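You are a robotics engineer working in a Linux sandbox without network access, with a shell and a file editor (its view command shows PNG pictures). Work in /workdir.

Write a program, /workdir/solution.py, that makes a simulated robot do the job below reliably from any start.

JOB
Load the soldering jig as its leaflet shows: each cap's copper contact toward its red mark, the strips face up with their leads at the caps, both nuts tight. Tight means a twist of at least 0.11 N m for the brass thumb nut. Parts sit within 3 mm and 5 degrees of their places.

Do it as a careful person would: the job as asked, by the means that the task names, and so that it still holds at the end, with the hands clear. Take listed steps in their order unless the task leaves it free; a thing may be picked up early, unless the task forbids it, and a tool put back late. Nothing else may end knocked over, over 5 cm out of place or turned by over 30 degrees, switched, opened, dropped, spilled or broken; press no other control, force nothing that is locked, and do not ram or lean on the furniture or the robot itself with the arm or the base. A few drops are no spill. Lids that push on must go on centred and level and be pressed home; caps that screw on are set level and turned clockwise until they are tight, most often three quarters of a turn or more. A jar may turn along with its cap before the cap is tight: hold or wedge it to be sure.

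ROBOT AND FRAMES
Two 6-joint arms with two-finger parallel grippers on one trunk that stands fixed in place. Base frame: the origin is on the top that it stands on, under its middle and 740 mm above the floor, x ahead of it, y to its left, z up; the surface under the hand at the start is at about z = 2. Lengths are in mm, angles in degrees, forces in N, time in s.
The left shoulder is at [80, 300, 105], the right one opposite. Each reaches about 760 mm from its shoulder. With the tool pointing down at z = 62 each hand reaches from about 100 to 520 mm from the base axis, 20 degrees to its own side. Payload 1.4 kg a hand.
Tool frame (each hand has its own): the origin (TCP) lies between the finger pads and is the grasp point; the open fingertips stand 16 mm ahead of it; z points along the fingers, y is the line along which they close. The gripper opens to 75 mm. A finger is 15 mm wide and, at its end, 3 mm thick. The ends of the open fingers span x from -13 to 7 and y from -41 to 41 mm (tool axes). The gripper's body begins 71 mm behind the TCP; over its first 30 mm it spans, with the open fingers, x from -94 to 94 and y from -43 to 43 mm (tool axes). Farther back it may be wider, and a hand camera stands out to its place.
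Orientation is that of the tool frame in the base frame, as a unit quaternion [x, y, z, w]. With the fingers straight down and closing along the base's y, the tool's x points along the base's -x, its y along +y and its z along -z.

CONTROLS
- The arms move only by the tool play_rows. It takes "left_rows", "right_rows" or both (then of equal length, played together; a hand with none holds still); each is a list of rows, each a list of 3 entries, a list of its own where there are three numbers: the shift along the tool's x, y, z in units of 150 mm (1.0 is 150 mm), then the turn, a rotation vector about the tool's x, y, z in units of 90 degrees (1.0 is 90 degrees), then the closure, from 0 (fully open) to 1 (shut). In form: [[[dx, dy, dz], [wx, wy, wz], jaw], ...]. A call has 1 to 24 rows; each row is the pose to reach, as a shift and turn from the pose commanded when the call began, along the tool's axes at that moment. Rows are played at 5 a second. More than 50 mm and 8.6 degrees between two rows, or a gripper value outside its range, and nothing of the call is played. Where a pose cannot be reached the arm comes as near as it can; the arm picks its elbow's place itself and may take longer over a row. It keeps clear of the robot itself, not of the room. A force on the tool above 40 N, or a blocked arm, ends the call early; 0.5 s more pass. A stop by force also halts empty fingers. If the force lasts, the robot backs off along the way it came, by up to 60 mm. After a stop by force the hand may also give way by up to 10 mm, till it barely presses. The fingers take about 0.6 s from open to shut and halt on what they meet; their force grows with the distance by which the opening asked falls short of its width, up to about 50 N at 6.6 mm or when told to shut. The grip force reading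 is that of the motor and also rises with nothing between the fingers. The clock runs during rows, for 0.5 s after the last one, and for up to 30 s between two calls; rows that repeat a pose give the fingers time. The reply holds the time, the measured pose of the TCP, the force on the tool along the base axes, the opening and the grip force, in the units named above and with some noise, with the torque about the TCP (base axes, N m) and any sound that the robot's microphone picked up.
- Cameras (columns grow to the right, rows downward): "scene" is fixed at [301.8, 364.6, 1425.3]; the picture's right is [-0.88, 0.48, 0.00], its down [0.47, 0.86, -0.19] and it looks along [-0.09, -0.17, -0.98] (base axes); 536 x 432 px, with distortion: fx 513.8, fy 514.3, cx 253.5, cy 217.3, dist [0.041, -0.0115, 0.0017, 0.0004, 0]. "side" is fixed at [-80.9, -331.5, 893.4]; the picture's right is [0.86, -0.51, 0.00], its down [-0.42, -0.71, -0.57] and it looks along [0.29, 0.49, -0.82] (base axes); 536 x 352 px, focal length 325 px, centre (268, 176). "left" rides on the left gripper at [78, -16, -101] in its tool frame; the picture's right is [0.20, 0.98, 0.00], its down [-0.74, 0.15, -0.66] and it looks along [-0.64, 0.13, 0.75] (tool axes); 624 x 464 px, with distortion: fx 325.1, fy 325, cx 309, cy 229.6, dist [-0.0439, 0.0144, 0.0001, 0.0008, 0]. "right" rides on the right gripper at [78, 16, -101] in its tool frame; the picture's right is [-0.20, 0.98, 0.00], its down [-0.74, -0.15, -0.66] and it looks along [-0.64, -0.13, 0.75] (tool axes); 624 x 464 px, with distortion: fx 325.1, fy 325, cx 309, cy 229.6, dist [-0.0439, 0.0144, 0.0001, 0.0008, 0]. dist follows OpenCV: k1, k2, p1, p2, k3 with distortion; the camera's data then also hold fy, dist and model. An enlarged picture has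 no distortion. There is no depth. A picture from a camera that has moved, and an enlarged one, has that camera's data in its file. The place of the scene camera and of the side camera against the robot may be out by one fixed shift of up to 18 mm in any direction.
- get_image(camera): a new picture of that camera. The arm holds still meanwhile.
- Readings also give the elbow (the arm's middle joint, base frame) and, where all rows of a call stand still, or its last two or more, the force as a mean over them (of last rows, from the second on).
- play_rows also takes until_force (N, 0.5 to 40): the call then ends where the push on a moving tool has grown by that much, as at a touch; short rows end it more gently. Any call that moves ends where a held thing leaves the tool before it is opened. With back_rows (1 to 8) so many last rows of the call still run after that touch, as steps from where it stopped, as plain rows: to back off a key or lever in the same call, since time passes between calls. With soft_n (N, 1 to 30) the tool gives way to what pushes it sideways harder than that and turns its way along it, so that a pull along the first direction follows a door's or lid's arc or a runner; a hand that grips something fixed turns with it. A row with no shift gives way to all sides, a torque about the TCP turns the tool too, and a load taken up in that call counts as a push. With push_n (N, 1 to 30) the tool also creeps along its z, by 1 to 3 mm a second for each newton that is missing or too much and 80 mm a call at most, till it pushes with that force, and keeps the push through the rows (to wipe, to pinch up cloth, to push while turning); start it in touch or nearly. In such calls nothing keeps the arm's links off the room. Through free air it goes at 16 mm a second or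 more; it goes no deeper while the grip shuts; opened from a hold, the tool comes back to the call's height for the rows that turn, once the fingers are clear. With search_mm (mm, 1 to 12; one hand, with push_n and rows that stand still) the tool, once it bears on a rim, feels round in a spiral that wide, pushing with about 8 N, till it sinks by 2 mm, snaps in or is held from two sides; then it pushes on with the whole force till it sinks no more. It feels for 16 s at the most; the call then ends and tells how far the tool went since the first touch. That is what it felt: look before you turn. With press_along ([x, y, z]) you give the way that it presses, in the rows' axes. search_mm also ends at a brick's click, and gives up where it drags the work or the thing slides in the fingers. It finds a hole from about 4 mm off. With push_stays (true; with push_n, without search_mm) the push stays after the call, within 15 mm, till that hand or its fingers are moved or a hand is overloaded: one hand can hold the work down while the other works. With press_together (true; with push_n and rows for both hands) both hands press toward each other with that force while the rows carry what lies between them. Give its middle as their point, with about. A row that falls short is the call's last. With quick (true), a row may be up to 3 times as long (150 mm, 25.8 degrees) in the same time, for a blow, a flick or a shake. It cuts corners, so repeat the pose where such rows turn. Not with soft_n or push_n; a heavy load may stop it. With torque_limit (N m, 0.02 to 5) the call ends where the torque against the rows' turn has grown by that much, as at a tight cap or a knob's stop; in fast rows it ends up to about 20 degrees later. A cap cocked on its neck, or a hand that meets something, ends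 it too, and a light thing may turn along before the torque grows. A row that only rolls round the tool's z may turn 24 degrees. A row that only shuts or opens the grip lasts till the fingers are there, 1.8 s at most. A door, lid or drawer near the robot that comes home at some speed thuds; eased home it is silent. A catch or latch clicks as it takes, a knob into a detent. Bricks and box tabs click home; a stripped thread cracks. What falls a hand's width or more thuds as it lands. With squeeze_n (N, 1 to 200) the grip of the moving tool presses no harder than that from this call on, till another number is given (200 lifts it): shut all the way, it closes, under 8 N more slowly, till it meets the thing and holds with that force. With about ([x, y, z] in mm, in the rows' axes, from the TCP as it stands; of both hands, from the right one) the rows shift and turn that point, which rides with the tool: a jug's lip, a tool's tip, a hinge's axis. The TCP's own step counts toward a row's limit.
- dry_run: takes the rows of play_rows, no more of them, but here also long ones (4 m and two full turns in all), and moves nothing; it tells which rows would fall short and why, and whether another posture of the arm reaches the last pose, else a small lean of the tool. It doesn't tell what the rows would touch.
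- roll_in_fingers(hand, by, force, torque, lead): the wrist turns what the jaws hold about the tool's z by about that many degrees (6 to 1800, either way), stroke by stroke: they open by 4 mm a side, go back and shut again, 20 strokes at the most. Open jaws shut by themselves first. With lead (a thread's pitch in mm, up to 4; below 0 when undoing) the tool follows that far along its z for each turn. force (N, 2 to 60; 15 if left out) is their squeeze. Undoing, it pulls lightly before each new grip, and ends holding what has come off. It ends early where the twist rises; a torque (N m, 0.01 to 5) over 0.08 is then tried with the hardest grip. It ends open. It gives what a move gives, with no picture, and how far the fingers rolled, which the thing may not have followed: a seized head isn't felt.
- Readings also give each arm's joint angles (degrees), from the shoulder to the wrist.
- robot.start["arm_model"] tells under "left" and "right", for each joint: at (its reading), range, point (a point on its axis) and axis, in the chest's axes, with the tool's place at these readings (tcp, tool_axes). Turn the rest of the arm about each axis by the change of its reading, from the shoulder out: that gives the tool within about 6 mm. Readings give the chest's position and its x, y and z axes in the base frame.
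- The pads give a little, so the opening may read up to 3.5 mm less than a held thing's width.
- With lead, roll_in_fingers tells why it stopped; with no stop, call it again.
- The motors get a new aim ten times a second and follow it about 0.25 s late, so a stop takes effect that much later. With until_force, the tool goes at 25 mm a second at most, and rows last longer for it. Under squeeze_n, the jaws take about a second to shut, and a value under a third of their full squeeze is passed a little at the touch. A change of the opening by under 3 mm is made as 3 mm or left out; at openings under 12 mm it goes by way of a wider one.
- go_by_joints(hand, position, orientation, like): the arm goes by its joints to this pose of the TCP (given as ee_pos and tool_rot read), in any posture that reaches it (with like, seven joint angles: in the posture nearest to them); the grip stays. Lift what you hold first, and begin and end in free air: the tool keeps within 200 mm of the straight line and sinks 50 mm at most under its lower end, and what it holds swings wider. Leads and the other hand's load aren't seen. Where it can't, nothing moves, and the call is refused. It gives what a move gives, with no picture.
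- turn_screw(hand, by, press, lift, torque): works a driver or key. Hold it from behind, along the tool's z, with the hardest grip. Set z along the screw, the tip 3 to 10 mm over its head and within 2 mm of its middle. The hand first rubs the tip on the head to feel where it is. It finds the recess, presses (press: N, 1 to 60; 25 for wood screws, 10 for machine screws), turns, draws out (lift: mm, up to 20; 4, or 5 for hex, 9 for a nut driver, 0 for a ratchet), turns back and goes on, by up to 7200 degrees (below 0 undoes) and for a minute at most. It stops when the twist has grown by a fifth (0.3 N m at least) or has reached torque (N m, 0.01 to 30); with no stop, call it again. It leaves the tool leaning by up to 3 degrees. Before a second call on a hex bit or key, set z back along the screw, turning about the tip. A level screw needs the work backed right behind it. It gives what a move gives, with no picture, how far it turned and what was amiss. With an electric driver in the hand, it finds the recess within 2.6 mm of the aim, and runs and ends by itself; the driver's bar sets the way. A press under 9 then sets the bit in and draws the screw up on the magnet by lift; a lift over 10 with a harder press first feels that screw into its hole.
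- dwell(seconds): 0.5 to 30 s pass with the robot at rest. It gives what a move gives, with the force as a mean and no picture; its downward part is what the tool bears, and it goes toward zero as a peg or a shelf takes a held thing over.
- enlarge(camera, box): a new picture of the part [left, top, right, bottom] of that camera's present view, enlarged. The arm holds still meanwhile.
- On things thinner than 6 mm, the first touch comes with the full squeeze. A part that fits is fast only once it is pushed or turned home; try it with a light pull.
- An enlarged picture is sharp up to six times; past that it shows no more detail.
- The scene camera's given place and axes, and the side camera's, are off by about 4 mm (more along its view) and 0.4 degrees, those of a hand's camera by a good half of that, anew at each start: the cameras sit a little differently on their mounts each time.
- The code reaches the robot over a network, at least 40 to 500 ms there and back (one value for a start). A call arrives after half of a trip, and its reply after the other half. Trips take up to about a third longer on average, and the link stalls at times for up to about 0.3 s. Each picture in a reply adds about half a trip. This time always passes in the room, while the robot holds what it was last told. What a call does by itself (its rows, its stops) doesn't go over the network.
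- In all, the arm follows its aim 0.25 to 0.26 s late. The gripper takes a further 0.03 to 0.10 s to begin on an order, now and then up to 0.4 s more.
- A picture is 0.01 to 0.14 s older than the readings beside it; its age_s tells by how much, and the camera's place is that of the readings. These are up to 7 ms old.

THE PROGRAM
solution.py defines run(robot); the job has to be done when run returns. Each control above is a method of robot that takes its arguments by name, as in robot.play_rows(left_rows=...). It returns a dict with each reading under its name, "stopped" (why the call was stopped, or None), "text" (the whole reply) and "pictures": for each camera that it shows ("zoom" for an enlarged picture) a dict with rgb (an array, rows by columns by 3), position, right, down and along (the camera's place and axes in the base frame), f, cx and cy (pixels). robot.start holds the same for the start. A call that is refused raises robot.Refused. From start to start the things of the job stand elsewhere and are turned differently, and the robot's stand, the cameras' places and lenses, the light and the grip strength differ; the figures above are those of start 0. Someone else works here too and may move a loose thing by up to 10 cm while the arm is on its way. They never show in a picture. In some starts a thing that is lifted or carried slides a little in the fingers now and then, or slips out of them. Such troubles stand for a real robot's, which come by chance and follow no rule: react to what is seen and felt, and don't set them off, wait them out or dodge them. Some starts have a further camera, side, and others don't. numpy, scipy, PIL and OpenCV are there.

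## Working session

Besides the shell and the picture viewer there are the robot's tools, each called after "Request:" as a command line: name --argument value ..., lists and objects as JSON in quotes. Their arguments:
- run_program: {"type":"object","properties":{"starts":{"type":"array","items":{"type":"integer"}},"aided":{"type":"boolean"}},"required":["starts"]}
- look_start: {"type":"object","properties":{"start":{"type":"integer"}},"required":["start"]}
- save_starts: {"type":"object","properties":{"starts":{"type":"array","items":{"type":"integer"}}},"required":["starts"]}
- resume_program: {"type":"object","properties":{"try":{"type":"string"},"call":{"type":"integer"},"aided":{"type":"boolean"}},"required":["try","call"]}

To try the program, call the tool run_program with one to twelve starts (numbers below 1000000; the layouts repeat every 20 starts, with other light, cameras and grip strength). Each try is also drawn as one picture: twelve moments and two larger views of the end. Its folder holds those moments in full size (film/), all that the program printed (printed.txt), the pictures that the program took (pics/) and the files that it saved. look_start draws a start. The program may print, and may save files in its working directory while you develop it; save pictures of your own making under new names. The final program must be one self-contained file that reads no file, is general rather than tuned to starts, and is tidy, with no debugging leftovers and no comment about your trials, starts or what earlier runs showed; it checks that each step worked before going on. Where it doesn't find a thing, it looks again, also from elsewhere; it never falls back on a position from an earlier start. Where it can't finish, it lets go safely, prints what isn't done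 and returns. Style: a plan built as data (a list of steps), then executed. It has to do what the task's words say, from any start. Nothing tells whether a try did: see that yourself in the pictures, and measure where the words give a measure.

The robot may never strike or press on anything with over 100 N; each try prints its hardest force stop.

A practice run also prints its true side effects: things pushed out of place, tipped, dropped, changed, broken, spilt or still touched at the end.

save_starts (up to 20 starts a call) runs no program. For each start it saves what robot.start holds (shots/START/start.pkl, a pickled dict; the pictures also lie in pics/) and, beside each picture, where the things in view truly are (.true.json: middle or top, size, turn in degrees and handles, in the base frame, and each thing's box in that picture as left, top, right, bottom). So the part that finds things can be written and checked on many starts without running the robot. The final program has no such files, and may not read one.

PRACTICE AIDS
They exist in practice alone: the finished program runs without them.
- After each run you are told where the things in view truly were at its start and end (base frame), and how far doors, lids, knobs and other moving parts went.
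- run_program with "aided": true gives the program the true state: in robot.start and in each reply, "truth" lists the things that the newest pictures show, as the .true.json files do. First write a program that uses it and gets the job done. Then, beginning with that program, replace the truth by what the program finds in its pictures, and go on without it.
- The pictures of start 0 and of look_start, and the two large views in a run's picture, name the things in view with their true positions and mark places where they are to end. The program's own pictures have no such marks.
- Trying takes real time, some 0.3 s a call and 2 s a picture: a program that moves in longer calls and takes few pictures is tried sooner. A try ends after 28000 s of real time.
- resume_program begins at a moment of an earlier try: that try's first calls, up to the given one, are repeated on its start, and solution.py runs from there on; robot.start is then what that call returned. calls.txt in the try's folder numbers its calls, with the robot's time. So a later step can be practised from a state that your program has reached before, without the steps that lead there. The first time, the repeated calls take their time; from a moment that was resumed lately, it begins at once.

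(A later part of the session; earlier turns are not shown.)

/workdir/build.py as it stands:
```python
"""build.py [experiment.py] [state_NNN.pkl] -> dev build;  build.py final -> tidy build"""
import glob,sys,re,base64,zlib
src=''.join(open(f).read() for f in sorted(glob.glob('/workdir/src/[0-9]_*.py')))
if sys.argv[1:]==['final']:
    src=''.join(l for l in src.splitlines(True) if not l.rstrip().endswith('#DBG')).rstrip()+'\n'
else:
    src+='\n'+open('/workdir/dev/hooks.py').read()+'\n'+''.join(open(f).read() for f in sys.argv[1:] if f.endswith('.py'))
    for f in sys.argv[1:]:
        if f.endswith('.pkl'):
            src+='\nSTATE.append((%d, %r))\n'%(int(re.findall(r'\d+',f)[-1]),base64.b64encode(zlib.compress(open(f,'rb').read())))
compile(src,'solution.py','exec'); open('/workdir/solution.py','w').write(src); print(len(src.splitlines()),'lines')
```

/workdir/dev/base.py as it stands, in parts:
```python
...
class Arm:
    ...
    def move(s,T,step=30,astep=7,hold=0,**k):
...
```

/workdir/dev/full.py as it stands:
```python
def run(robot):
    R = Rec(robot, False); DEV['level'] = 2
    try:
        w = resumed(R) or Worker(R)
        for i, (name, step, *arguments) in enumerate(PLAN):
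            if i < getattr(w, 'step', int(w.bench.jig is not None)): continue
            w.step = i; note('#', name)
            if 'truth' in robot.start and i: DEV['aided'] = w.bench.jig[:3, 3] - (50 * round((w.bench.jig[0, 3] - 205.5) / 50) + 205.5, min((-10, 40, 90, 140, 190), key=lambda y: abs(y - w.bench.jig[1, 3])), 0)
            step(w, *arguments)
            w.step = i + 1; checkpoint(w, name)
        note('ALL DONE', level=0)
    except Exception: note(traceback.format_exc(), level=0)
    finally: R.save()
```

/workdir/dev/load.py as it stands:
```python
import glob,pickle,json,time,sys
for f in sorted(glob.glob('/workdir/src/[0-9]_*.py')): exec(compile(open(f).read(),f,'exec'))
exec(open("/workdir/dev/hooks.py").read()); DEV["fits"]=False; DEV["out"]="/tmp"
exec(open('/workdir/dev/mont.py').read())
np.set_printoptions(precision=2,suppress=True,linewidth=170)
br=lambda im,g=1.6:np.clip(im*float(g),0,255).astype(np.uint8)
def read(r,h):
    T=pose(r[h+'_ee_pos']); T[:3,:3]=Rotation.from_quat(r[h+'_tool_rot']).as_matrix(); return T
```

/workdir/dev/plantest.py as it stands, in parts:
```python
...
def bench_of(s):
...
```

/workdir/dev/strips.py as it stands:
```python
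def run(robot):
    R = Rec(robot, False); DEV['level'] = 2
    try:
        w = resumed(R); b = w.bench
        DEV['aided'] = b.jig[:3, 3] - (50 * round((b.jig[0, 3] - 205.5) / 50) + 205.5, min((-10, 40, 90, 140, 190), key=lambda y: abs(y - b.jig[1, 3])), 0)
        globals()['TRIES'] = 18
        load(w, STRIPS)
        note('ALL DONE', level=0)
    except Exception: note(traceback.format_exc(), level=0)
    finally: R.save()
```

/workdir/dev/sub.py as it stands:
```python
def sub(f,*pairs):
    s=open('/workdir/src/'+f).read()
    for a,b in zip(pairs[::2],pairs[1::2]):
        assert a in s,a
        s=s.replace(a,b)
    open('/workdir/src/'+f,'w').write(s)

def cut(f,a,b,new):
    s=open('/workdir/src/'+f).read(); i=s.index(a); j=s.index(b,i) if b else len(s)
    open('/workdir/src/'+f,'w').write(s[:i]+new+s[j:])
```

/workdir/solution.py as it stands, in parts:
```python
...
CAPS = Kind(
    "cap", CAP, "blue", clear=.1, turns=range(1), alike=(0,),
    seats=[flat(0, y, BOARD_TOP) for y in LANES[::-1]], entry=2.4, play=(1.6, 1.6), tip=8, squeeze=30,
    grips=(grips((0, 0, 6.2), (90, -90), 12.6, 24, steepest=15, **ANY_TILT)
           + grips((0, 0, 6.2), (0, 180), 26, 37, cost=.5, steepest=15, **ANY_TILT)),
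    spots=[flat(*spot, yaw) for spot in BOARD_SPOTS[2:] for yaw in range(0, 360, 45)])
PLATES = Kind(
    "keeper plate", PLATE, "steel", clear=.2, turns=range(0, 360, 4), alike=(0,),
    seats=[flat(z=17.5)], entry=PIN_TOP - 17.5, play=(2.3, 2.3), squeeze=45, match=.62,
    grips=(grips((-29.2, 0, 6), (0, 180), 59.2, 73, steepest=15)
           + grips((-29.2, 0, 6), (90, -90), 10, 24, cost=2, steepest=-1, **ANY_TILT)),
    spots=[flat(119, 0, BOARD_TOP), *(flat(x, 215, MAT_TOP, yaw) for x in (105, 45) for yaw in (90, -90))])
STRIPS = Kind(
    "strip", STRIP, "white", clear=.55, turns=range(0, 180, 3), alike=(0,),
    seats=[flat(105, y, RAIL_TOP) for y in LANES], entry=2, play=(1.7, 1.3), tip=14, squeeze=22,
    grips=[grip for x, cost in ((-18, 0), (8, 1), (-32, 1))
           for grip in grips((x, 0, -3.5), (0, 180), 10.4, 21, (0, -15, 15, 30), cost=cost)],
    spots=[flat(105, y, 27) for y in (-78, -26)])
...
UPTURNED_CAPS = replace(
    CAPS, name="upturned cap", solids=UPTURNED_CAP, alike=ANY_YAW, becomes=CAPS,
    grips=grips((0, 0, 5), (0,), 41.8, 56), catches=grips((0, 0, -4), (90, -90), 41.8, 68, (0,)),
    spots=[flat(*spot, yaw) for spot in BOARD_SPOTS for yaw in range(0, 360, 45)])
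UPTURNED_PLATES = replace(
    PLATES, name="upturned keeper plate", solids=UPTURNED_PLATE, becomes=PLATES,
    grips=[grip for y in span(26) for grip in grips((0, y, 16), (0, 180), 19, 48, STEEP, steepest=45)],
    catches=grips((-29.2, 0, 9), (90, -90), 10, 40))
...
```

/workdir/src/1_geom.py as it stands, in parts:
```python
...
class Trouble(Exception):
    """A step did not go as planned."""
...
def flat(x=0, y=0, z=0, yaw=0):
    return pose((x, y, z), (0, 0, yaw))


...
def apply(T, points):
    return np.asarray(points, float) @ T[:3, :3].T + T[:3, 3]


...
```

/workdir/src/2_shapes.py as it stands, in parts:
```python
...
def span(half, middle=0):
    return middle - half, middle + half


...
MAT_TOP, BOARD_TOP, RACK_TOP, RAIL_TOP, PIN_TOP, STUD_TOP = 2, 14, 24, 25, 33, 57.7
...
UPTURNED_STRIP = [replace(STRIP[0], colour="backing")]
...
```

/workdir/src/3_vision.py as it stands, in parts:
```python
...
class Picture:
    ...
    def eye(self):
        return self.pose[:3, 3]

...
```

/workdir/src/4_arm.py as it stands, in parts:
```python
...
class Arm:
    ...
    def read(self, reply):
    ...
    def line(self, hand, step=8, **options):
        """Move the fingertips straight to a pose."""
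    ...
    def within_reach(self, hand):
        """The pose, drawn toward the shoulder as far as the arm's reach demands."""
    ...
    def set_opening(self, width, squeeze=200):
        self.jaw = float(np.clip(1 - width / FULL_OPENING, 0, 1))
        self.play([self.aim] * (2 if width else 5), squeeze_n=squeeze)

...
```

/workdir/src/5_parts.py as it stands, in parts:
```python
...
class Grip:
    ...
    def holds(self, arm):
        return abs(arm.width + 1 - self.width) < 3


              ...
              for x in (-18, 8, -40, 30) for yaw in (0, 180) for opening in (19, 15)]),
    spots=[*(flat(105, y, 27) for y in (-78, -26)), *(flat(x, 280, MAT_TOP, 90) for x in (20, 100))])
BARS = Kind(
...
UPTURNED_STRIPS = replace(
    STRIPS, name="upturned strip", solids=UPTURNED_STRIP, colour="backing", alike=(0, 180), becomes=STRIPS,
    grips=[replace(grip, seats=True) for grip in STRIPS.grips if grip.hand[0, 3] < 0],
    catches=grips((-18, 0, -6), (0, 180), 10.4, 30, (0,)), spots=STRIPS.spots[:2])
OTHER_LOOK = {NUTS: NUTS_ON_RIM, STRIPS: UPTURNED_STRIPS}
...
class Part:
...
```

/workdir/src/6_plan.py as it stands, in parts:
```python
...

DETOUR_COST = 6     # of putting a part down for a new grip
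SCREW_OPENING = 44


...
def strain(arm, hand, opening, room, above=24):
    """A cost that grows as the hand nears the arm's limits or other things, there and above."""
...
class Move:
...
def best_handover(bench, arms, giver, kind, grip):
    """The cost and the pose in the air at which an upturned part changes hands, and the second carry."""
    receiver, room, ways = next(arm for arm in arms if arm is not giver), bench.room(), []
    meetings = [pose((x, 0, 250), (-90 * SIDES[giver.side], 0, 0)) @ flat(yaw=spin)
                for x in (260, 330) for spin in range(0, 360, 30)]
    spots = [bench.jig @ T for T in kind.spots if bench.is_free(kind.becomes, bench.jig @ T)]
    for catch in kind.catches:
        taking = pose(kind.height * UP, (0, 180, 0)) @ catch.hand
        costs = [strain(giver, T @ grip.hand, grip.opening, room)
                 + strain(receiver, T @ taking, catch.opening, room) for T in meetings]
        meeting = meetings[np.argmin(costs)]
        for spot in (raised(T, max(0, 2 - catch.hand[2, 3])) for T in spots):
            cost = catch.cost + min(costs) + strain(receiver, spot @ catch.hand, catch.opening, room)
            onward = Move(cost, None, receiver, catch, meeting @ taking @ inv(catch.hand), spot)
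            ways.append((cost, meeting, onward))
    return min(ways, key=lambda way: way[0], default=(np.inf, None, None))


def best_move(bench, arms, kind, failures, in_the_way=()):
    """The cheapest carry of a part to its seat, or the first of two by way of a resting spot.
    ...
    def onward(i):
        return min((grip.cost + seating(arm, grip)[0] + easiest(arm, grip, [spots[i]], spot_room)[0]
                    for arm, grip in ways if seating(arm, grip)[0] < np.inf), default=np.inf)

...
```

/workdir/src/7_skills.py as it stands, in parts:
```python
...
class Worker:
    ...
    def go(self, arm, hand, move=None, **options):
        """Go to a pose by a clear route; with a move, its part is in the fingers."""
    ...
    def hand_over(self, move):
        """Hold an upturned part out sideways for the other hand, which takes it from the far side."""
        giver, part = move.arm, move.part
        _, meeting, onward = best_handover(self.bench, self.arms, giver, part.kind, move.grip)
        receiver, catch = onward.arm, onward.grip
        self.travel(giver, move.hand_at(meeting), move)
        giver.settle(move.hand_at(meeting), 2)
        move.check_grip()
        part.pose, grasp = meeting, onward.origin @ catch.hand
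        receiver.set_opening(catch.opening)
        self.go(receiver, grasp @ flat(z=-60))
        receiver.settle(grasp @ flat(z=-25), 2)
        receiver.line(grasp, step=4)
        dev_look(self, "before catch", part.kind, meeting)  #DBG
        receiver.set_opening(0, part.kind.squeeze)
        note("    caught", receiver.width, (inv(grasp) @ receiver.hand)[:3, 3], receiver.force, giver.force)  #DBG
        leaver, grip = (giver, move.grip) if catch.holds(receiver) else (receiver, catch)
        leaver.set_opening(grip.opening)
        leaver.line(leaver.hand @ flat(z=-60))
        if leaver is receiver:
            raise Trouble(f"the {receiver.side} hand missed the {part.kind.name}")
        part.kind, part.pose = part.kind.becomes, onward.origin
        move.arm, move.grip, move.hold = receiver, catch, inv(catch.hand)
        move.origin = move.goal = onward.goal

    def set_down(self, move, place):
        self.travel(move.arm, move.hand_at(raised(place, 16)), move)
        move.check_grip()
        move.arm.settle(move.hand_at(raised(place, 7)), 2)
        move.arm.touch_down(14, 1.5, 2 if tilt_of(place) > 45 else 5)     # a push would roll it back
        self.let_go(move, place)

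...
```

Request:
resume_program --try "047_start76" --call 400 --aided true

```text
start 76: the program ran to its end; ended at 1783 s after 499 calls; force stops 0; side effects: jig strip3 on the floor; picture: runs/048_start76/film.png
truly, at the start (base frame, mm): blue switch cap middle [249.0, 392.0, 8.0], turned -147.0 degrees; short led strip middle [309.0, -164.0, 27.0], turned 180.0 degrees; blue switch cap middle [230.0, 513.0, 8.0], turned 7.0 degrees; short led strip middle [309.0, -195.0, 27.0], turned 180.0 degrees; blue switch cap middle [323.0, 400.0, 8.0], turned 168.0 degrees; short led strip middle [309.0, -226.0, 27.0], turned 180.0 degrees; blue switch cap middle [422.0, 477.0, 8.0], turned -145.0 degrees; short led strip middle [309.0, -257.0, 27.0], turned 180.0 degrees; blue switch cap middle [466.0, 388.0, 8.0], turned 128.0 degrees; short led strip middle [309.0, -288.0, 27.0], turned 180.0 degrees; keeper plate middle [365.0, 305.0, 13.0], turned 0.0 degrees; pressure bar middle [363.0, -117.0, 9.0], turned -5.0 degrees; brass thumb nut middle [502.0, -200.0, 9.0], turned -45.0 degrees; brass thumb nut middle [569.0, -212.0, 9.0], turned 41.0 degrees; scrap tray middle [315.0, -470.0, 16.0], turned -87.0 degrees; jig leaflet middle [631.0, 84.0, 135.0], turned -92.0 degrees
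truly, at the end (base frame, mm): blue switch cap middle [255.0, -14.0, 20.0], turned 180.0 degrees; short led strip middle [347.0, 38.0, 28.0], turned 180.0 degrees; blue switch cap middle [255.0, 90.0, 20.0], turned -180.0 degrees; short led strip middle [346.0, 142.0, 28.0], turned 180.0 degrees; blue switch cap middle [255.0, 142.0, 20.0], turned -180.0 degrees; short led strip middle [-171.0, 501.0, -737.0], turned -41.0 degrees; blue switch cap middle [255.0, 38.0, 20.0], turned 180.0 degrees; short led strip middle [346.0, 194.0, 28.0], turned 180.0 degrees; blue switch cap middle [255.0, 194.0, 20.0], turned -180.0 degrees; short led strip middle [347.0, 90.0, 28.0], turned 180.0 degrees; keeper plate middle [249.0, 90.0, 28.0], turned -90.0 degrees; pressure bar middle [363.0, -114.0, 9.0], turned -1.0 degrees; brass thumb nut middle [502.0, -200.0, 9.0], turned -45.0 degrees; brass thumb nut middle [569.0, -212.0, 9.0], turned 41.0 degrees; jig leaflet middle [631.0, 84.0, 135.0], turned -92.0 degrees
Trying again: a pose is out of the right arm's reach
[452  160] TROUBLE upturned strip a pose is out of the right arm's reach
Trying again: the fingers do not hold the strip
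[597  411] TROUBLE strip the fingers do not hold the strip
[899  842] Traceback (most recent call last):
  File "solution.py", line 2379, in run
    load(w, STRIPS)
    ~~~~^^^^^^^^^^^
  File "solution.py", line 2152, in load
    raise Trouble(f"no {kind.name} can be brought to its place")
<run_path>.Trouble: no strip can be brought to its place
```

```bash
cd /workdir; grep -v "settle\|route\|learnt\|inspected\|brass\|collar\|spotted nut\|jig seen\|spotted pressure\|checkpoint" runs/048_start76/notes.txt | cut -c1-190 | head -130
```

```text
[413   93]   spotted strip 0.94 218 [  85.46 -204.12   15.99] 0.16 0.0 [([327.0, -114.0, 19.0], -179.0, 0, [16.0, 22.0])]
[414   94]   spotted strip 0.93 211 [ 150.22 -172.1     2.05] -1.06 0.0 [([392.0, -82.0, 5.0], 179.0, 0, [2.0, 8.0])]
[415   95]   spotted strip 0.96 222 [  67.82 -346.86   24.12] -0.56 0.0 [([309.0, -257.0, 27.0], 180.0, 0, [24.0, 30.0])]
[416   96]   spotted strip 0.94 219 [  67.86 -284.76   24.15] -0.51 0.0 [([309.0, -195.0, 27.0], 180.0, 0, [24.0, 30.0])]
[417   98]   spotted strip 0.39 97 [ 17.06 -36.14  18.99] 89.58 0.0 [([333.0, -39.0, 23.0], 161.0, 173, [10.0, 36.0])]
[418   99]   spotted strip 0.39 97 [16.98 65.58 19.02] 89.63 0.0 [([333.0, -39.0, 23.0], 161.0, 173, [10.0, 36.0])]
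[419  100]   spotted strip 0.41 99 [ 327.82 -224.96    1.83] 153.77 0.0 [([392.0, -82.0, 5.0], 179.0, 0, [2.0, 8.0])]
[420  101]   spotted strip 0.03 6 [-186.     35.71    2.  ] 90.1 0.0 [([333.0, -39.0, 23.0], 161.0, 173, [10.0, 36.0])]
[421  103]   spotted strip 0.37 86 [ 409.81 -276.33    1.89] -26.83 0.0 [([392.0, -82.0, 5.0], 179.0, 0, [2.0, 8.0])]
[422  104]   spotted strip 0.03 6 [-186.02 -213.21    2.  ] 89.5 0.0 [([309.0, -195.0, 27.0], 180.0, 0, [24.0, 30.0])]
[423  106]   spotted upturned strip 0.75 148 [  91.04 -132.92   22.41] 161.61 7.38 [([333.0, -39.0, 23.0], 161.0, 173, [10.0, 36.0])]
[423  107] move upturned strip None right 3.34 [  91.04 -132.92   22.41] 7.38 to [ -5.81 -97.48 250.  ] 10.4 [-0.26  0.  ]
[429  116]     looked upturned strip [-1.54  1.18  0.93] [0.56 1.55 0.04] 0.53 74
[432  119]     looked upturned strip [-1.56 -1.25  1.37] [0.72 1.84 0.65] 0.75 314
[437  126]     at grasp [ 0.26  0.03 -0.11] [-0.3  -0.2   0.19] [ 0.21 -0.34  1.38]
[438  128]     gripped 9.2 27.9 [-0.12  0.22  0.48] [-0.3  -0.2   0.19]
[450  157]      before catch [249.04  -7.44 250.  ] [([264.0, -8.0, 248.0], -4.0, 96, [236.0, 260.0])]
[451  159]     caught 9.5 [ 0.81 -2.79  0.32] [-0.92  1.52 -0.4 ] [-2.1 -1.1 -1.4]
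[452  160] TROUBLE upturned strip a pose is out of the right arm's reach
[459  183]       down 3 -1.37 [-0.22 -0.6   0.77]
[460  184]       down 6 -0.98 [-0.4  -0.81  1.02]
[461  186]       down 9 -0.68 [-0.05 -0.17  1.21]
[462  187]       down 12 -0.49 [ 0.05 -0.32  1.11]
[463  188]       down 15 -0.28 [-0.05 -0.28  1.2 ]
[464  190]       down 18 -0.05 [ 0.75 -0.09  3.56]
[465  191]       down 21 2.46 [ 2.34  1.7  10.17]
[481  215]   spotted strip 0.94 219 [  85.46 -204.12   16.  ] 0.16 0.0 [([327.0, -114.0, 19.0], -179.0, 0, [16.0, 22.0])]
[482  216]   spotted strip 0.96 222 [  67.81 -346.86   24.13] -0.56 0.0 [([309.0, -257.0, 27.0], 180.0, 0, [24.0, 30.0])]
[483  218]   spotted strip 0.94 219 [  67.86 -284.76   24.14] -0.51 0.0 [([309.0, -195.0, 27.0], 180.0, 0, [24.0, 30.0])]
[484  219]   spotted strip 0.93 211 [ 150.22 -172.11    2.04] -1.06 0.0 [([392.0, -82.0, 5.0], 179.0, 0, [2.0, 8.0])]
[485  221]   spotted strip 0.4 98 [ 17.06 -36.17  19.05] 89.58 0.0 [([327.0, -114.0, 19.0], -179.0, 0, [16.0, 22.0])]
[486  222]   spotted strip 0.4 98 [16.97 65.55 19.01] 89.63 0.0 [([392.0, -82.0, 5.0], 179.0, 0, [2.0, 8.0])]
[487  223]   spotted strip 0.34 81 [ 324.52 -233.83    2.  ] 153.22 0.0 [([392.0, -82.0, 5.0], 179.0, 0, [2.0, 8.0])]
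[488  224]   spotted strip 0.03 6 [-186.     35.71    2.  ] 90.19 0.0 [([327.0, -114.0, 19.0], -179.0, 0, [16.0, 22.0])]
[489  226]   spotted strip 0.37 86 [ 409.82 -276.32    1.97] -26.83 0.0 [([392.0, -82.0, 5.0], 179.0, 0, [2.0, 8.0])]
[490  227]   spotted strip 0.03 6 [-186.03 -213.21    2.  ] 89.47 0.0 [([309.0, -195.0, 27.0], 180.0, 0, [24.0, 30.0])]
[491  229]   spotted upturned strip 0.19 33 [  40.91 -508.95    2.  ] -0.89 0.0 [([309.0, -257.0, 27.0], 180.0, 0, [24.0, 30.0])]
[491  232] move strip None right 7.89 [  67.81 -346.86   24.13] 0.0 to [105. -78.  27.] 10.4 [0. 0.]
[496  243]     looked strip [-1.12 -1.38  1.63] [-0.12  0.29  0.26] 0.91 179
[499  247]     looked strip [ 0.19 -0.36 -0.53] [-0.03  0.11 -0.08] 0.9 405
[503  254]     at grasp [ 0.24 -0.41  1.76] [0.02 0.25 0.16] [0.37 0.55 1.07]
[504  256]     gripped 9.8 28.0 [-0.19 -0.1   2.14] [0.02 0.14 0.04]
[508  266]       down 1.5 -0.27 [ 0.68  0.56 -0.49]
[509  268]       down 3.0 -1.02 [1.59 1.71 0.28]
[510  269]       down 4.5 0.12 [2.41 2.51 1.66]
[511  271]       down 6.0 1.32 [2.12 2.17 3.41]
[512  273]       down 7.5 2.44 [3.98 2.98 8.39]
[514  276] move strip 0 left 0.0 [105. -78.  27.] 0.0 to [105. 104.  25.] 10.4 [0. 0.]
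[522  289]     looked strip [3.13 0.34 1.44] [ 0.03 -0.17  0.03] 1.0 196
[525  292]     looked strip [ 0.36  0.32 -0.02] [-0.04 -0.22 -0.04] 0.99 447
[529  297]     at grasp [-0.03 -0.03  0.08] [ 0.01 -0.12  0.15] [-0.38  0.34  0.97]
[530  299]     gripped 9.8 26.2 [-0.21  0.18  0.43] [-0.1  -0.01  0.14]
[535  307]     held [ 0.81  0.06 -0.15] [0.14 0.19 0.16] 0.98 212
[537  311]       down 1.2 0.04 [-0.17  0.26  2.09]
[538  312]       down 2.4 0.94 [1.08 0.05 6.62]
[538  312]     rim [-0.37  0.2   2.01] [ 0.11  0.18 -0.04] [1.08 0.05 6.62]
[541  324]     entered [0.01 1.   0.  ] 14 [ 0.4   2.01 -1.33] [ 0.17  0.02 -0.16] [-0.41 -0.27  1.55] [([346.0, 194.0, 28.0], 180.0, 0, [25.0, 31.0])]
[543  326] move strip 1 right 5.53 [  67.86 -284.76   24.14] 0.0 to [105.  52.  25.] 10.4 [-0.5  0. ]
[550  337]     looked strip [-1.24 -0.74  2.19] [-0.13  0.19  0.02] 0.83 166
[553  341]     looked strip [ 0.27 -0.26 -1.06] [-0.1  -0.1   0.07] 0.89 523
[556  344]     at grasp [ 0.6  -1.4   0.62] [0.34 0.34 0.21] [-0.52  0.28  1.32]
[557  346]     gripped 9.5 26.2 [ 0.61 -1.18  0.9 ] [0.26 0.23 0.34]
[562  355]     held [-1.48  0.15  2.09] [0.56 0.76 0.8 ] 0.89 179
[568  368]       down 1.2 0.39 [1.04 1.79 0.96]
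[569  370]       down 2.4 1.58 [-0.02  0.18 -0.45]
[570  371]       down 3.6 2.56 [-1.06 -3.34 -0.89]
[571  372]       down 4.8 3.8 [-0.91 -2.4   0.28]
[572  373]       down 6.0 4.5 [1.24 3.2  5.81]
[572  373]     rim [-0.9   0.98  2.  ] [ 0.26 -0.18  0.09] [1.24 3.2  5.81]
[577  389]     entered [-0.01 -1.   -0.  ] 14 [ 1.01 -0.61 -2.  ] [-0.01  0.14 -0.27] [-0.52 -2.    1.71] [([346.0, 142.0, 28.0], 180.0, 0, [25.0, 32.0])]
[579  392] move strip None right 16.29 [  85.46 -204.12   16.  ] 0.0 to [105. -78.  27.] 10.4 [0. 0.]
[582  396]     looked strip [-0.28  0.67 -0.1 ] [-0.06  0.13  0.41] 0.82 165
[585  399]     looked strip [-1.49  0.3   1.29] [-0.1   0.14 -0.15] 0.89 406
[588  403]     at grasp [ 0.84  0.94 -0.26] [-0.14  0.02 -0.1 ] [-0.09 -0.36  0.95]
[589  403]       down 0.8 -0.38 [-0.62 -0.5   1.02]
[590  404]       down 1.6 0.32 [-0.88 -0.48  0.96]
[591  405]       down 2.4 -0.26 [-0.17  0.07  1.45]
[592  406]       down 3.2 0.02 [-0.99 -0.83  1.07]
[593  407]       down 4.0 0.41 [-0.9  -0.04  0.76]
[594  407]       down 4.8 0.02 [-0.16 -0.04  1.  ]
[595  408]       down 5.6 0.62 [-0.54  0.18  0.99]
[596  409]       down 6.4 -0.19 [ 0.07 -0.07  1.37]
[597  411]     gripped 13.8 19.5 [-0.47  0.72  6.98] [-0.04  0.14  0.71]
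[597  411] TROUBLE strip the fingers do not hold the strip
[615  432]   spotted strip 0.93 215 [  85.72 -202.67   15.89] 4.0 0.0 [([327.0, -114.0, 19.0], -176.0, 0, [16.0, 22.0])]
[616  433]   spotted strip 0.93 211 [ 150.23 -172.1     2.05] -1.06 0.0 [([392.0, -82.0, 5.0], 179.0, 0, [2.0, 8.0])]
[617  435]   spotted strip 0.39 94 [ 17.05 -27.55  19.  ] 89.6 0.0 [([346.0, 142.0, 28.0], 180.0, 0, [25.0, 31.0])]
[618  437]   spotted strip 0.4 96 [ 322.35 -222.37    1.92] -26.19 0.0 [([392.0, -82.0, 5.0], 179.0, 0, [2.0, 8.0])]
[619  438]   spotted strip 0.41 102 [18.36 67.15 29.01] 89.63 0.0 [([346.0, 142.0, 28.0], 180.0, 0, [25.0, 31.0])]
[620  440]   spotted strip 0.37 86 [ 409.81 -276.33    1.9 ] -26.83 0.0 [([392.0, -82.0, 5.0], 179.0, 0, [2.0, 8.0])]
[621  441]   spotted strip 0.03 6 [-194.01   35.68    2.  ] 89.05 0.0 [([346.0, 142.0, 28.0], 180.0, 0, [25.0, 31.0])]
[622  442]   spotted strip 0.03 6 [-186.02 -213.21    2.  ] 89.44 0.0 [([327.0, -114.0, 19.0], -176.0, 0, [16.0, 22.0])]
[623  444]   spotted upturned strip 0.21 36 [  40.86 -508.37    2.  ] -1.69 0.0 [([327.0, -114.0, 19.0], -176.0, 0, [16.0, 22.0])]
[623  447] move strip None right 16.79 [  85.72 -202.67   15.89] 0.0 to [105. -78.  27.] 10.4 [0. 0.]
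[629  456]     looked strip [-1.42  0.42  1.16] [-0.06  0.13 -0.04] 0.69 129
[632  460]     looked strip [-0.47  0.88  0.23] [-0.06  0.13  0.3 ] 0.88 330
[635  463]     at grasp [-0.67  0.5   0.93] [-0.02 -0.09 -0.04] [0.64 0.43 1.07]
[636  464]       down 0.8 -0.23 [0.53 0.31 1.05]
[637  465]       down 1.6 -0.55 [0.6  0.49 0.85]
[638  466]       down 2.4 -0.15 [0.71 0.26 2.88]
[639  468]       down 3.2 0.55 [0.64 0.53 4.35]
[640  470]     gripped 9.5 30.6 [-0.61 -0.23  2.66] [-0.03  0.13  0.19]
[646  485]       down 1.5 -0.41 [-1.27 -1.21  0.42]
[647  486]       down 3.0 -0.92 [-0.25 -0.56  1.88]
[648  488]       down 4.5 0.38 [ 0.9  -0.18  5.43]
[650  490] move strip 2 left 0.0 [105. -78.  27.] 0.0 to [105.   0.  25.] 10.4 [0. 0.]
[658  503]     looked strip [ 4.52 -0.38  1.65] [ 0.04 -0.17 -0.46] 1.0 196
[661  506]     looked strip [ 0.33  0.77 -0.28] [-0.02 -0.2  -0.03] 1.0 449
[664  509]     at grasp [0.44 0.34 0.92] [-0.1   0.03  0.11] [-0.64  0.42  0.73]
[665  511]     gripped 9.8 26.6 [-0.32 -0.55  1.2 ] [ 0.01 -0.21  0.12]
[670  520]     held [ 0.96  0.05 -0.53] [0.15 0.15 0.13] 0.98 210
[672  524]       down 1.2 -0.22 [0.04 0.03 1.95]
[673  525]       down 2.4 0.73 [-1.3   1.36  3.35]
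[674  526]       down 3.6 1.72 [0.86 0.24 5.89]
[674  526]     rim [ 0.25 -0.68  1.56] [ 0.1   0.16 -0.17] [0.86 0.24 5.89]
[678  541]     entered [0.01 1.   0.  ] 14 [ 0.74  0.94 -1.19] [ 0.31 -0.21 -0.18] [-0.09  0.29  3.13] [([347.0, 90.0, 28.0], 180.0, 0, [25.0, 31.0])]
[680  544] move strip None right 27.86 [ 150.23 -172.1     2.05] 0.0 to [105. -78.  27.] 10.4 [0. 0.]
[688  556]     looked strip [-1.49  0.47  0.38] [-0.05  0.13  0.17] 0.99 100
[691  559]     looked strip [0.14 0.97 0.34] [-0.05  0.    0.2 ] 0.91 260
[695  563]     at grasp [ 0.41 -1.47 -0.  ] [0.34 0.07 0.07] [-0.4  -0.23  2.34]
[696  564]       down 0.8 0.72 [ 0.44 -0.37  2.25]
[697  565]       down 1.6 1.25 [-0.03 -0.56  2.38]
[698  566]       down 2.4 1.01 [ 0.21 -0.71  2.42]
[699  567]       down 3.2 0.92 [-0.24 -0.49  2.5 ]
[700  568]       down 4.0 1.52 [ 0.36 -0.39  5.42]
[701  570]     gripped 9.5 28.0 [-0.04 -0.83  2.46] [0.12 0.07 0.06]
[705  578]       down 1.5 1.43 [-2.14 -2.04  0.12]
[706  579]       down 3.0 0.03 [1.19 0.79 0.9 ]
[707  580]       down 4.5 1.03 [0.8  0.63 1.25]
[708  582]       down 6.0 2.04 [1.53 1.02 3.73]
```

```bash
cd /workdir; cat > /tmp/w/ed4.py <<'E'
exec(open('dev/sub.py').read())
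sub('6_plan.py','''        costs = [strain(giver, T @ grip.hand, grip.opening, room)
                 + strain(receiver, T @ taking, catch.opening, room) for T in meetings]
''','''        costs = [sum(strain(giver, T @ grip.hand @ back, grip.opening, room, 0)
                     + strain(receiver, T @ taking @ back, catch.opening, room, 0)
                     for back in (np.eye(4), DRAWN_BACK)) for T in meetings]
''','''SCREW_OPENING = 44
''','''DRAWN_BACK = flat(z=-60)    # a hand before it takes a part over, or after it has given one
SCREW_OPENING = 44
''','DETOUR_COST = 6     # of','DETOUR_COST = 6             # of')
cut('7_skills.py','''        leaver, grip = (giver, move.grip) if''','''    def set_down(''','''        if not catch.holds(receiver):
            receiver.set_opening(catch.opening)
            receiver.line(grasp @ DRAWN_BACK)
            raise Trouble(f"the {receiver.side} hand missed the {part.kind.name}")
        giver.set_opening(move.grip.opening)
        away = meeting @ move.grip.hand @ DRAWN_BACK
        part.kind, part.pose = part.kind.becomes, onward.origin
        move.arm, move.grip, move.hold = receiver, catch, inv(catch.hand)
        move.origin = move.goal = onward.goal
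        giver.line(giver.within_reach(giver.hand @ DRAWN_BACK))

''')
sub('7_skills.py','''        away = meeting @ move.grip.hand @ DRAWN_BACK
''','','self.go(receiver, grasp @ flat(z=-60))','self.go(receiver, grasp @ DRAWN_BACK)')
E
python3 /tmp/w/ed4.py; cat > /tmp/w/ho.py <<'E'
exec(open('dev/plantest.py').read().split("if __name__")[0])
for s in (0,1,2):
    w=bench_of(s); b=w.bench
    for kind in (UPTURNED_CAPS,UPTURNED_PLATES,UPTURNED_STRIPS):
        for a in w.arms:
            t0=time.time()
            print(s,kind.name,a.side,[round(best_handover(b,w.arms,a,kind,g)[0],1) for g in kind.grips if g.seats][:14],round(time.time()-t0))
E
python3 build.py dev/strips.py runs/047_start76/state_400.pkl; OPENBLAS_NUM_THREADS=1 python3 /tmp/w/ho.py 2>&1 | sed 's/np.float64//g'
```

```text
2387 lines
0 upturned cap left [(1.4), (1.4), (1.4), (1.4), (1.4)] 2
0 upturned cap right [(1.4), (1.4), (1.4), (1.4), (1.4)] 3
0 upturned keeper plate left [(2.5), (inf), (2.5), inf, (4.9), (3.6), (2.5), inf, inf, (3.2), inf, (4.3), (2.6), (inf)] 17
0 upturned keeper plate right [(0.1), (0.2), (0.1), (0.1), (2.3), (0.1), (0.1), (0.1), (2.3), (0.1), (2.6), (0.1), (0.1), (1.0)] 17
0 upturned strip left [(0.9), (0.9), (0.9), (0.9), (0.9), (0.9), (0.9), (0.9), (0.9), (0.9), (0.9), (0.9), (0.9), (0.9)] 4
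0 upturned strip right [0.0, 0.0, 0.0, 0.0, 0.0, 0.0, 0.0, 0.0, 0.0, 0.0, 0.0, 0.0, 0.0, 0.0] 4
1 upturned cap left [(1.4), (1.4), (1.4), (1.4), (1.4)] 3
1 upturned cap right [(1.4), (1.4), (1.4), (1.4), (1.4)] 3
1 upturned keeper plate left [(0.1), (1.0), (0.1), (0.1), (4.9), (0.1), (0.1), (0.1), (inf), (0.1), (inf), (0.4), (0.1), (0.2)] 16
1 upturned keeper plate right [(0.6), (0.7), (0.6), (0.6), inf, (0.6), (0.6), (0.6), (inf), (0.6), (inf), (0.6), (0.6), (1.5)] 17
1 upturned strip left [0.0, 0.0, 0.0, 0.0, 0.0, 0.0, 0.0, 0.0, 0.0, 0.0, 0.0, 0.0, 0.0, 0.0] 4
1 upturned strip right [(1.8), (1.8), (1.8), (1.8), (1.8), (1.8), (1.8), (1.8), (1.8), (1.8), (1.8), (1.8), (1.8), (1.8)] 4
2 upturned cap left [(2.6), (2.6), (2.6), (2.6), (2.6)] 2
2 upturned cap right [(1.4), (1.4), (1.4), (1.4), (1.4)] 3
2 upturned keeper plate left [(6.5), (inf), (6.3), inf, (8.3), inf, (6.3), inf, inf, inf, inf, (inf), (7.2), (inf)] 16
2 upturned keeper plate right [(0.1), (0.1), (0.1), (0.1), (0.1), (0.1), (0.1), (0.1), (0.3), (0.1), (0.6), (0.1), (0.1), (0.1)] 17
2 upturned strip left [inf, inf, inf, inf, inf, inf, inf, inf, inf, inf, inf, inf, inf, inf] 4
2 upturned strip right [0.0, 0.0, 0.0, 0.0, 0.0, 0.0, 0.0, 0.0, 0.0, 0.0, 0.0, 0.0, 0.0, 0.0] 4
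```

```bash
cd /workdir; sed -n '/def hand_over/,/def set_down/p' src/7_skills.py; python3 build.py dev/strips.py runs/047_start76/state_400.pkl
```

```text
    def hand_over(self, move):
        """Hold an upturned part out sideways for the other hand, which takes it from the far side."""
        giver, part = move.arm, move.part
        _, meeting, onward = best_handover(self.bench, self.arms, giver, part.kind, move.grip)
        receiver, catch = onward.arm, onward.grip
        self.travel(giver, move.hand_at(meeting), move)
        giver.settle(move.hand_at(meeting), 2)
        move.check_grip()
        part.pose, grasp = meeting, onward.origin @ catch.hand
        receiver.set_opening(catch.opening)
        self.go(receiver, grasp @ DRAWN_BACK)
        receiver.settle(grasp @ flat(z=-25), 2)
        receiver.line(grasp, step=4)
        dev_look(self, "before catch", part.kind, meeting)  #DBG
        receiver.set_opening(0, part.kind.squeeze)
        note("    caught", receiver.width, (inv(grasp) @ receiver.hand)[:3, 3], receiver.force, giver.force)  #DBG
        if not catch.holds(receiver):
            receiver.set_opening(catch.opening)
            receiver.line(grasp @ DRAWN_BACK)
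            raise Trouble(f"the {receiver.side} hand missed the {part.kind.name}")
        giver.set_opening(move.grip.opening)
        part.kind, part.pose = part.kind.becomes, onward.origin
        move.arm, move.grip, move.hold = receiver, catch, inv(catch.hand)
        move.origin = move.goal = onward.goal
        giver.line(giver.within_reach(giver.hand @ DRAWN_BACK))

    def set_down(self, move, place):
2387 lines
```

Request:
resume_program --try "047_start76" --call 400 --aided true

```text
start 76: the program ran to its end; ended at 1557 s after 344 calls; force stops 0; side effects: none; picture: runs/049_start76/film.png
truly, at the start (base frame, mm): blue switch cap middle [249.0, 392.0, 8.0], turned -147.0 degrees; short led strip middle [309.0, -164.0, 27.0], turned 180.0 degrees; blue switch cap middle [230.0, 513.0, 8.0], turned 7.0 degrees; short led strip middle [309.0, -195.0, 27.0], turned 180.0 degrees; blue switch cap middle [323.0, 400.0, 8.0], turned 168.0 degrees; short led strip middle [309.0, -226.0, 27.0], turned 180.0 degrees; blue switch cap middle [422.0, 477.0, 8.0], turned -145.0 degrees; short led strip middle [309.0, -257.0, 27.0], turned 180.0 degrees; blue switch cap middle [466.0, 388.0, 8.0], turned 128.0 degrees; short led strip middle [309.0, -288.0, 27.0], turned 180.0 degrees; keeper plate middle [365.0, 305.0, 13.0], turned 0.0 degrees; pressure bar middle [363.0, -117.0, 9.0], turned -5.0 degrees; brass thumb nut middle [502.0, -200.0, 9.0], turned -45.0 degrees; brass thumb nut middle [569.0, -212.0, 9.0], turned 41.0 degrees; scrap tray middle [315.0, -470.0, 16.0], turned -87.0 degrees; jig leaflet middle [631.0, 84.0, 135.0], turned -92.0 degrees
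truly, at the end (base frame, mm): blue switch cap middle [255.0, -14.0, 20.0], turned -180.0 degrees; short led strip middle [347.0, -14.0, 28.0], turned 180.0 degrees; blue switch cap middle [255.0, 90.0, 20.0], turned -180.0 degrees; short led strip middle [346.0, 90.0, 28.0], turned -180.0 degrees; blue switch cap middle [255.0, 142.0, 20.0], turned -180.0 degrees; short led strip middle [347.0, 194.0, 28.0], turned 180.0 degrees; blue switch cap middle [255.0, 38.0, 20.0], turned 180.0 degrees; short led strip middle [346.0, 142.0, 28.0], turned -180.0 degrees; blue switch cap middle [255.0, 194.0, 20.0], turned -180.0 degrees; short led strip middle [347.0, 38.0, 28.0], turned 180.0 degrees; keeper plate middle [249.0, 90.0, 28.0], turned -90.0 degrees; pressure bar middle [363.0, -117.0, 9.0], turned -4.0 degrees; brass thumb nut middle [502.0, -200.0, 9.0], turned -45.0 degrees; brass thumb nut middle [569.0, -212.0, 9.0], turned 41.0 degrees
Trying again: the fingers do not hold the strip
[589  316] TROUBLE strip the fingers do not hold the strip
[744  547] ALL DONE
```

```bash
cd /workdir; grep "\] move \|caught\|TROUBLE\|entered\|upturned" runs/049_start76/notes.txt | cut -c1-170; cat > /tmp/w/rev.py <<'E'
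exec(open('dev/plantest.py').read().split("if __name__")[0])
for s in (0,1,2,3,10,14):
    w=bench_of(s); b=w.bench
    for k in (CAPS,PLATES):
        b.parts=[p for p in b.parts if p.kind is not k]+[Part(k,b.jig@T,i) for i,T in enumerate(k.seats)]
    b.parts=[p for p in b.parts if p.kind is not STRIPS]
    out=[]
    for T in (flat(105,-78,27,180),flat(105,-26,27,180),flat(68,-316,24,180),flat(68,-316,24,35),flat(-40,-260,2,70),flat(200,-300,2,0)):
        p=Part(STRIPS,b.jig@T); b.parts.append(p); o=''; t0=time.time()
        for leg in range(4):
            m=best_move(b,w.arms,STRIPS,())
            if m is None: o+='!!'; break
            o+='%s%.0f'%(m.arm.side[0].upper(),m.cost)+('' if m.seat is not None else '>(%d,%d)'%tuple(apply(inv(b.jig),m.goal[:3,3])[:2].round())); p.pose=m.goal
            if m.seat is not None: break
        b.parts.remove(p); out.append(o+' %.0fs'%(time.time()-t0))
    print(s,b.jig[:2,3],out,flush=True)
E
OPENBLAS_NUM_THREADS=1 timeout 560 python3 /tmp/w/rev.py
```

```text
[423   25]   spotted upturned strip 0.76 150 [  91.04 -132.95   22.34] 161.58 7.4 [([333.0, -39.0, 23.0], 161.0, 173, [10.0, 36.0])]
[423   26] move upturned strip None right 3.41 [  91.04 -132.95   22.34] 7.4 to [ -5.81 -97.48 250.  ] 10.4 [-0.26  0.  ]
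[429   35]     looked upturned strip [-4.01  0.55  1.59] [0.76 2.31 0.37] 0.52 74
[432   38]     looked upturned strip [ 1.88 -0.48  0.28] [0.09 1.09 0.43] 0.72 307
[448   73]     caught 9.8 [-1.    1.87  0.89] [ 0.33  0.78 -0.19] [ 0.3 -0.6 -1.6]
[484  131] move strip 0 left 0.0 [ 99.6  -77.21  27.5 ] 0.0 to [105. 104.  25.] 10.4 [0. 0.]
[509  179]     entered [0.01 1.   0.  ] 14 [ 0.54  0.47 -1.44] [ 0.31 -0.11  0.05] [ 1.65 -0.24  4.48] [([347.0, 194.0, 28.0], 180.0, 0, [25.0, 31.0])]
[511  182] move strip 1 right 5.53 [  67.82 -346.86   24.13] 0.0 to [105.  52.  25.] 10.4 [-0.5  0. ]
[541  238]     entered [-0.01 -1.   -0.  ] 14 [-0.14  0.08 -1.99] [-0.18  0.12 -0.15] [1.92 3.22 5.54] [([346.0, 142.0, 28.0], -180.0, 0, [25.0, 31.0])]
[543  240] move strip 2 right 2.78 [  67.86 -284.76   24.15] 0.0 to [105.   0.  25.] 10.4 [-0.26  0.  ]
[569  292]     entered [-0.01 -1.   -0.  ] 14 [ 0.43 -0.99 -1.89] [-0.11 -0.12 -0.07] [1.82 2.9  5.55] [([346.0, 90.0, 28.0], -180.0, 0, [25.0, 31.0])]
[571  296] move strip None right 16.27 [  85.46 -204.12   16.  ] 0.0 to [105. -78.  27.] 10.4 [0. 0.]
[589  316] TROUBLE strip the fingers do not hold the strip
[609  340] move strip None right 16.67 [  85.46 -204.     16.08] 0.0 to [105. -78.  27.] 10.4 [0. 0.]
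[638  382] move strip 3 left 0.0 [105. -78.  27.] 0.0 to [105. -52.  25.] 10.4 [0. 0.]
[665  429]     entered [0.01 1.   0.  ] 14 [ 1.2   1.35 -1.66] [ 0.32  0.13 -0.02] [-0.36  0.03  2.15] [([347.0, 38.0, 28.0], 180.0, 0, [25.0, 31.0])]
[667  432] move strip None right 27.84 [ 150.23 -172.09    2.08] 0.0 to [105. -78.  27.] 10.4 [0. 0.]
[697  476] move strip 4 left 0.0 [105. -78.  27.] 0.0 to [ 105. -104.   25.] 10.4 [0. 0.]
[724  526]     entered [0.01 1.   0.  ] 14 [ 1.31  1.85 -1.88] [ 0.32 -0.09 -0.06] [-3.73  3.25  0.96] [([347.0, -14.0, 28.0], 180.0, 1, [25.0, 31.0])]
0 [205.5 140. ] ['R10>(105,-26)L0 1s', 'R11>(105,-78)L0 1s', 'L2 0s', 'R7>(105,-78)L0 1s', '!! 0s', 'R16>(105,-78)L0 1s']
1 [255.5 -10. ] ['!! 0s', '!! 1s', '!! 0s', 'R2 0s', 'R17>(105,-26)L1 1s', 'R17>(105,-26)L1 1s']
2 [255.5 190. ] ['!! 1s', '!! 1s', 'L5 0s', 'R9>(105,-78)L0 1s', '!! 1s', '!! 0s']
3 [255.5 140. ] ['!! 1s', '!! 1s', 'L6 0s', 'R8>(105,-78)L0 1s', 'R18>(105,-78)L0 1s', '!! 0s']
10 [255.5  90. ] ['!! 1s', '!! 1s', '!! 0s', 'R6>(105,-78)L0 1s', 'R16>(105,-78)L0 1s', 'R16>(105,-78)L0 1s']
14 [255.5  40. ] ['!! 1s', '!! 1s', 'R9 0s', 'R6>(105,-26)L0 1s', 'R16>(105,-26)L0 1s', 'R16>(105,-26)L0 1s']
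```

```bash
cd /workdir; cat > /tmp/w/ed5.py <<'E'
exec(open('dev/sub.py').read())
sub('5_parts.py','''    spots=[*(flat(105, y, 27) for y in (-78, -26)), *(flat(x, 280, MAT_TOP, 90) for x in (20, 100))])''',
'''    spots=[flat(105, y, 27) for y in (-78, -26)] + [flat(114, -66, 27, yaw) for yaw in span(36)])''',
'''    STRIPS, name="upturned strip", solids=UPTURNED_STRIP, colour="backing", alike=(0, 180), becomes=STRIPS,
''','''    STRIPS, name="upturned strip", solids=UPTURNED_STRIP, colour="backing", becomes=STRIPS,
    turns=range(90, 270, 3),        # having rolled over, it still has its leads toward the caps
''')
E
python3 /tmp/w/ed5.py; python3 build.py dev/full.py; sed -i "s/%tuple(apply(inv(b.jig),m.goal\[:3,3\])\[:2\].round()))/%(apply(inv(b.jig),m.goal[:3,3])[1],yaw_of(m.goal)))/" /tmp/w/rev.py; OPENBLAS_NUM_THREADS=1 timeout 560 python3 /tmp/w/rev.py;  (OPENBLAS_NUM_THREADS=1 timeout 400 python3 dev/plantest.py 0 1 2 3 10 14 19) | sed 's/ c[LR][^ ]*//g'
```

```text
2389 lines
0 [205.5 140. ] ['R10>(-26,0)L0 1s', 'R11>(-78,0)L0 1s', 'L2 0s', 'R7>(-78,0)L0 1s', '!! 0s', 'R16>(-78,0)L0 1s']
1 [255.5 -10. ] ['!! 0s', '!! 0s', '!! 0s', 'R2 0s', 'R17>(-26,0)L1 1s', 'R17>(-26,0)L1 1s']
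2 [255.5 190. ] ['!! 0s', '!! 0s', 'L5 0s', 'R9>(-78,0)L0 1s', '!! 0s', '!! 0s']
3 [255.5 140. ] ['!! 0s', '!! 0s', 'L6 0s', 'R8>(-78,0)L0 1s', 'R18>(-78,0)L0 1s', '!! 0s']
10 [255.5  90. ] ['!! 0s', '!! 0s', '!! 0s', 'R6>(-78,0)L0 1s', 'R16>(-78,0)L0 1s', 'R16>(-78,0)L0 1s']
14 [255.5  40. ] ['!! 0s', '!! 0s', 'R9 0s', 'R6>(-26,0)L0 1s', 'R16>(-26,0)L0 1s', 'R16>(-26,0)L0 1s']
0 [205.5 140. ] pL0/p0 sL2/p0 sL3/p15 sR4/p15 sR2/p0 sR0/p0 bL2/p0 nL1/p0 nR0/p0 4s
1 [255.5 -10. ] pL0/p0 sR2/p15 sR2/p0 sR0/p0 sR0/p0 sR0/p0 bR2/p0 nR10/p-15> nL0/p0 nR2/p0 9s
2 [255.5 190. ] pL0/p0 sL1/p0 sL2/p15 sL3/p15 sL6/p30 sR2/p15 bR8/p0> bL2/p0 nR7/p0> nL0/p0 nR10/p15> nL0/p0 9s
3 [255.5 140. ] pL0/p0 sL2/p15 sL6/p30 sR6/p30 sR2/p15 sR1/p0 bL4/p15 nR7/p0> nL0/p0 nR12/p-30> nL0/p0 10s
10 [255.5  90. ] pL0/p0 sR6/p0> sL0/p0 sR6/p30 sR2/p15 sR1/p0 sR0/p0 bL7/p15 nR7/p0> nL0/p0 nR1/p0 9s
14 [255.5  40. ] pL0/p0 sR6/p0> sL0/p0 sR2/p15 sR1/p0 sR0/p0 sR0/p0 bR4/p0 nR9/p0> nL2/p0 nR12/p-30> nR0/p0 12s
19 [256.5  40. ] pL0/p0 sR6/p0> sL0/p0 sR2/p15 sR2/p0 sR0/p0 sR0/p0 bR4/p0 nR9/p0> nL2/p0 nR0/p0 11s
```

```bash
cd /workdir; python3 - <<'E'
exec(open('dev/sub.py').read())
sub('5_parts.py',' + [flat(114, -66, 27, yaw) for yaw in span(36)])',')',
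 'spots=STRIPS.spots[:2])','spots=STRIPS.spots)')
sub('5_parts.py',', spots=STRIPS.spots)',')')
E
sed -n '/^UPTURNED_STRIPS/,/^UPTURNED = /p' src/5_parts.py; python3 build.py final; awk 'length>110' solution.py; python3 build.py dev/full.py; rm -rf runs/04[7-9]*/fit_*.pkl; df -h /workdir | tail -1; cp -r src src_old10
```

```text
UPTURNED_STRIPS = replace(
    STRIPS, name="upturned strip", solids=UPTURNED_STRIP, colour="backing", becomes=STRIPS,
    turns=range(90, 270, 3),        # having rolled over, it still has its leads toward the caps
    grips=[replace(grip, seats=True) for grip in STRIPS.grips if grip.hand[0, 3] < 0],
    catches=grips((-18, 0, -6), (0, 180), 10.4, 30, (0,)))
OTHER_LOOK = {NUTS: NUTS_ON_RIM, STRIPS: UPTURNED_STRIPS}
UPTURNED = {kind.family: kind for kind in (UPTURNED_CAPS, UPTURNED_PLATES, UPTURNED_NUTS)}
2227 lines
2389 lines
/dev/vda        252G   18G   64G  22% /
```

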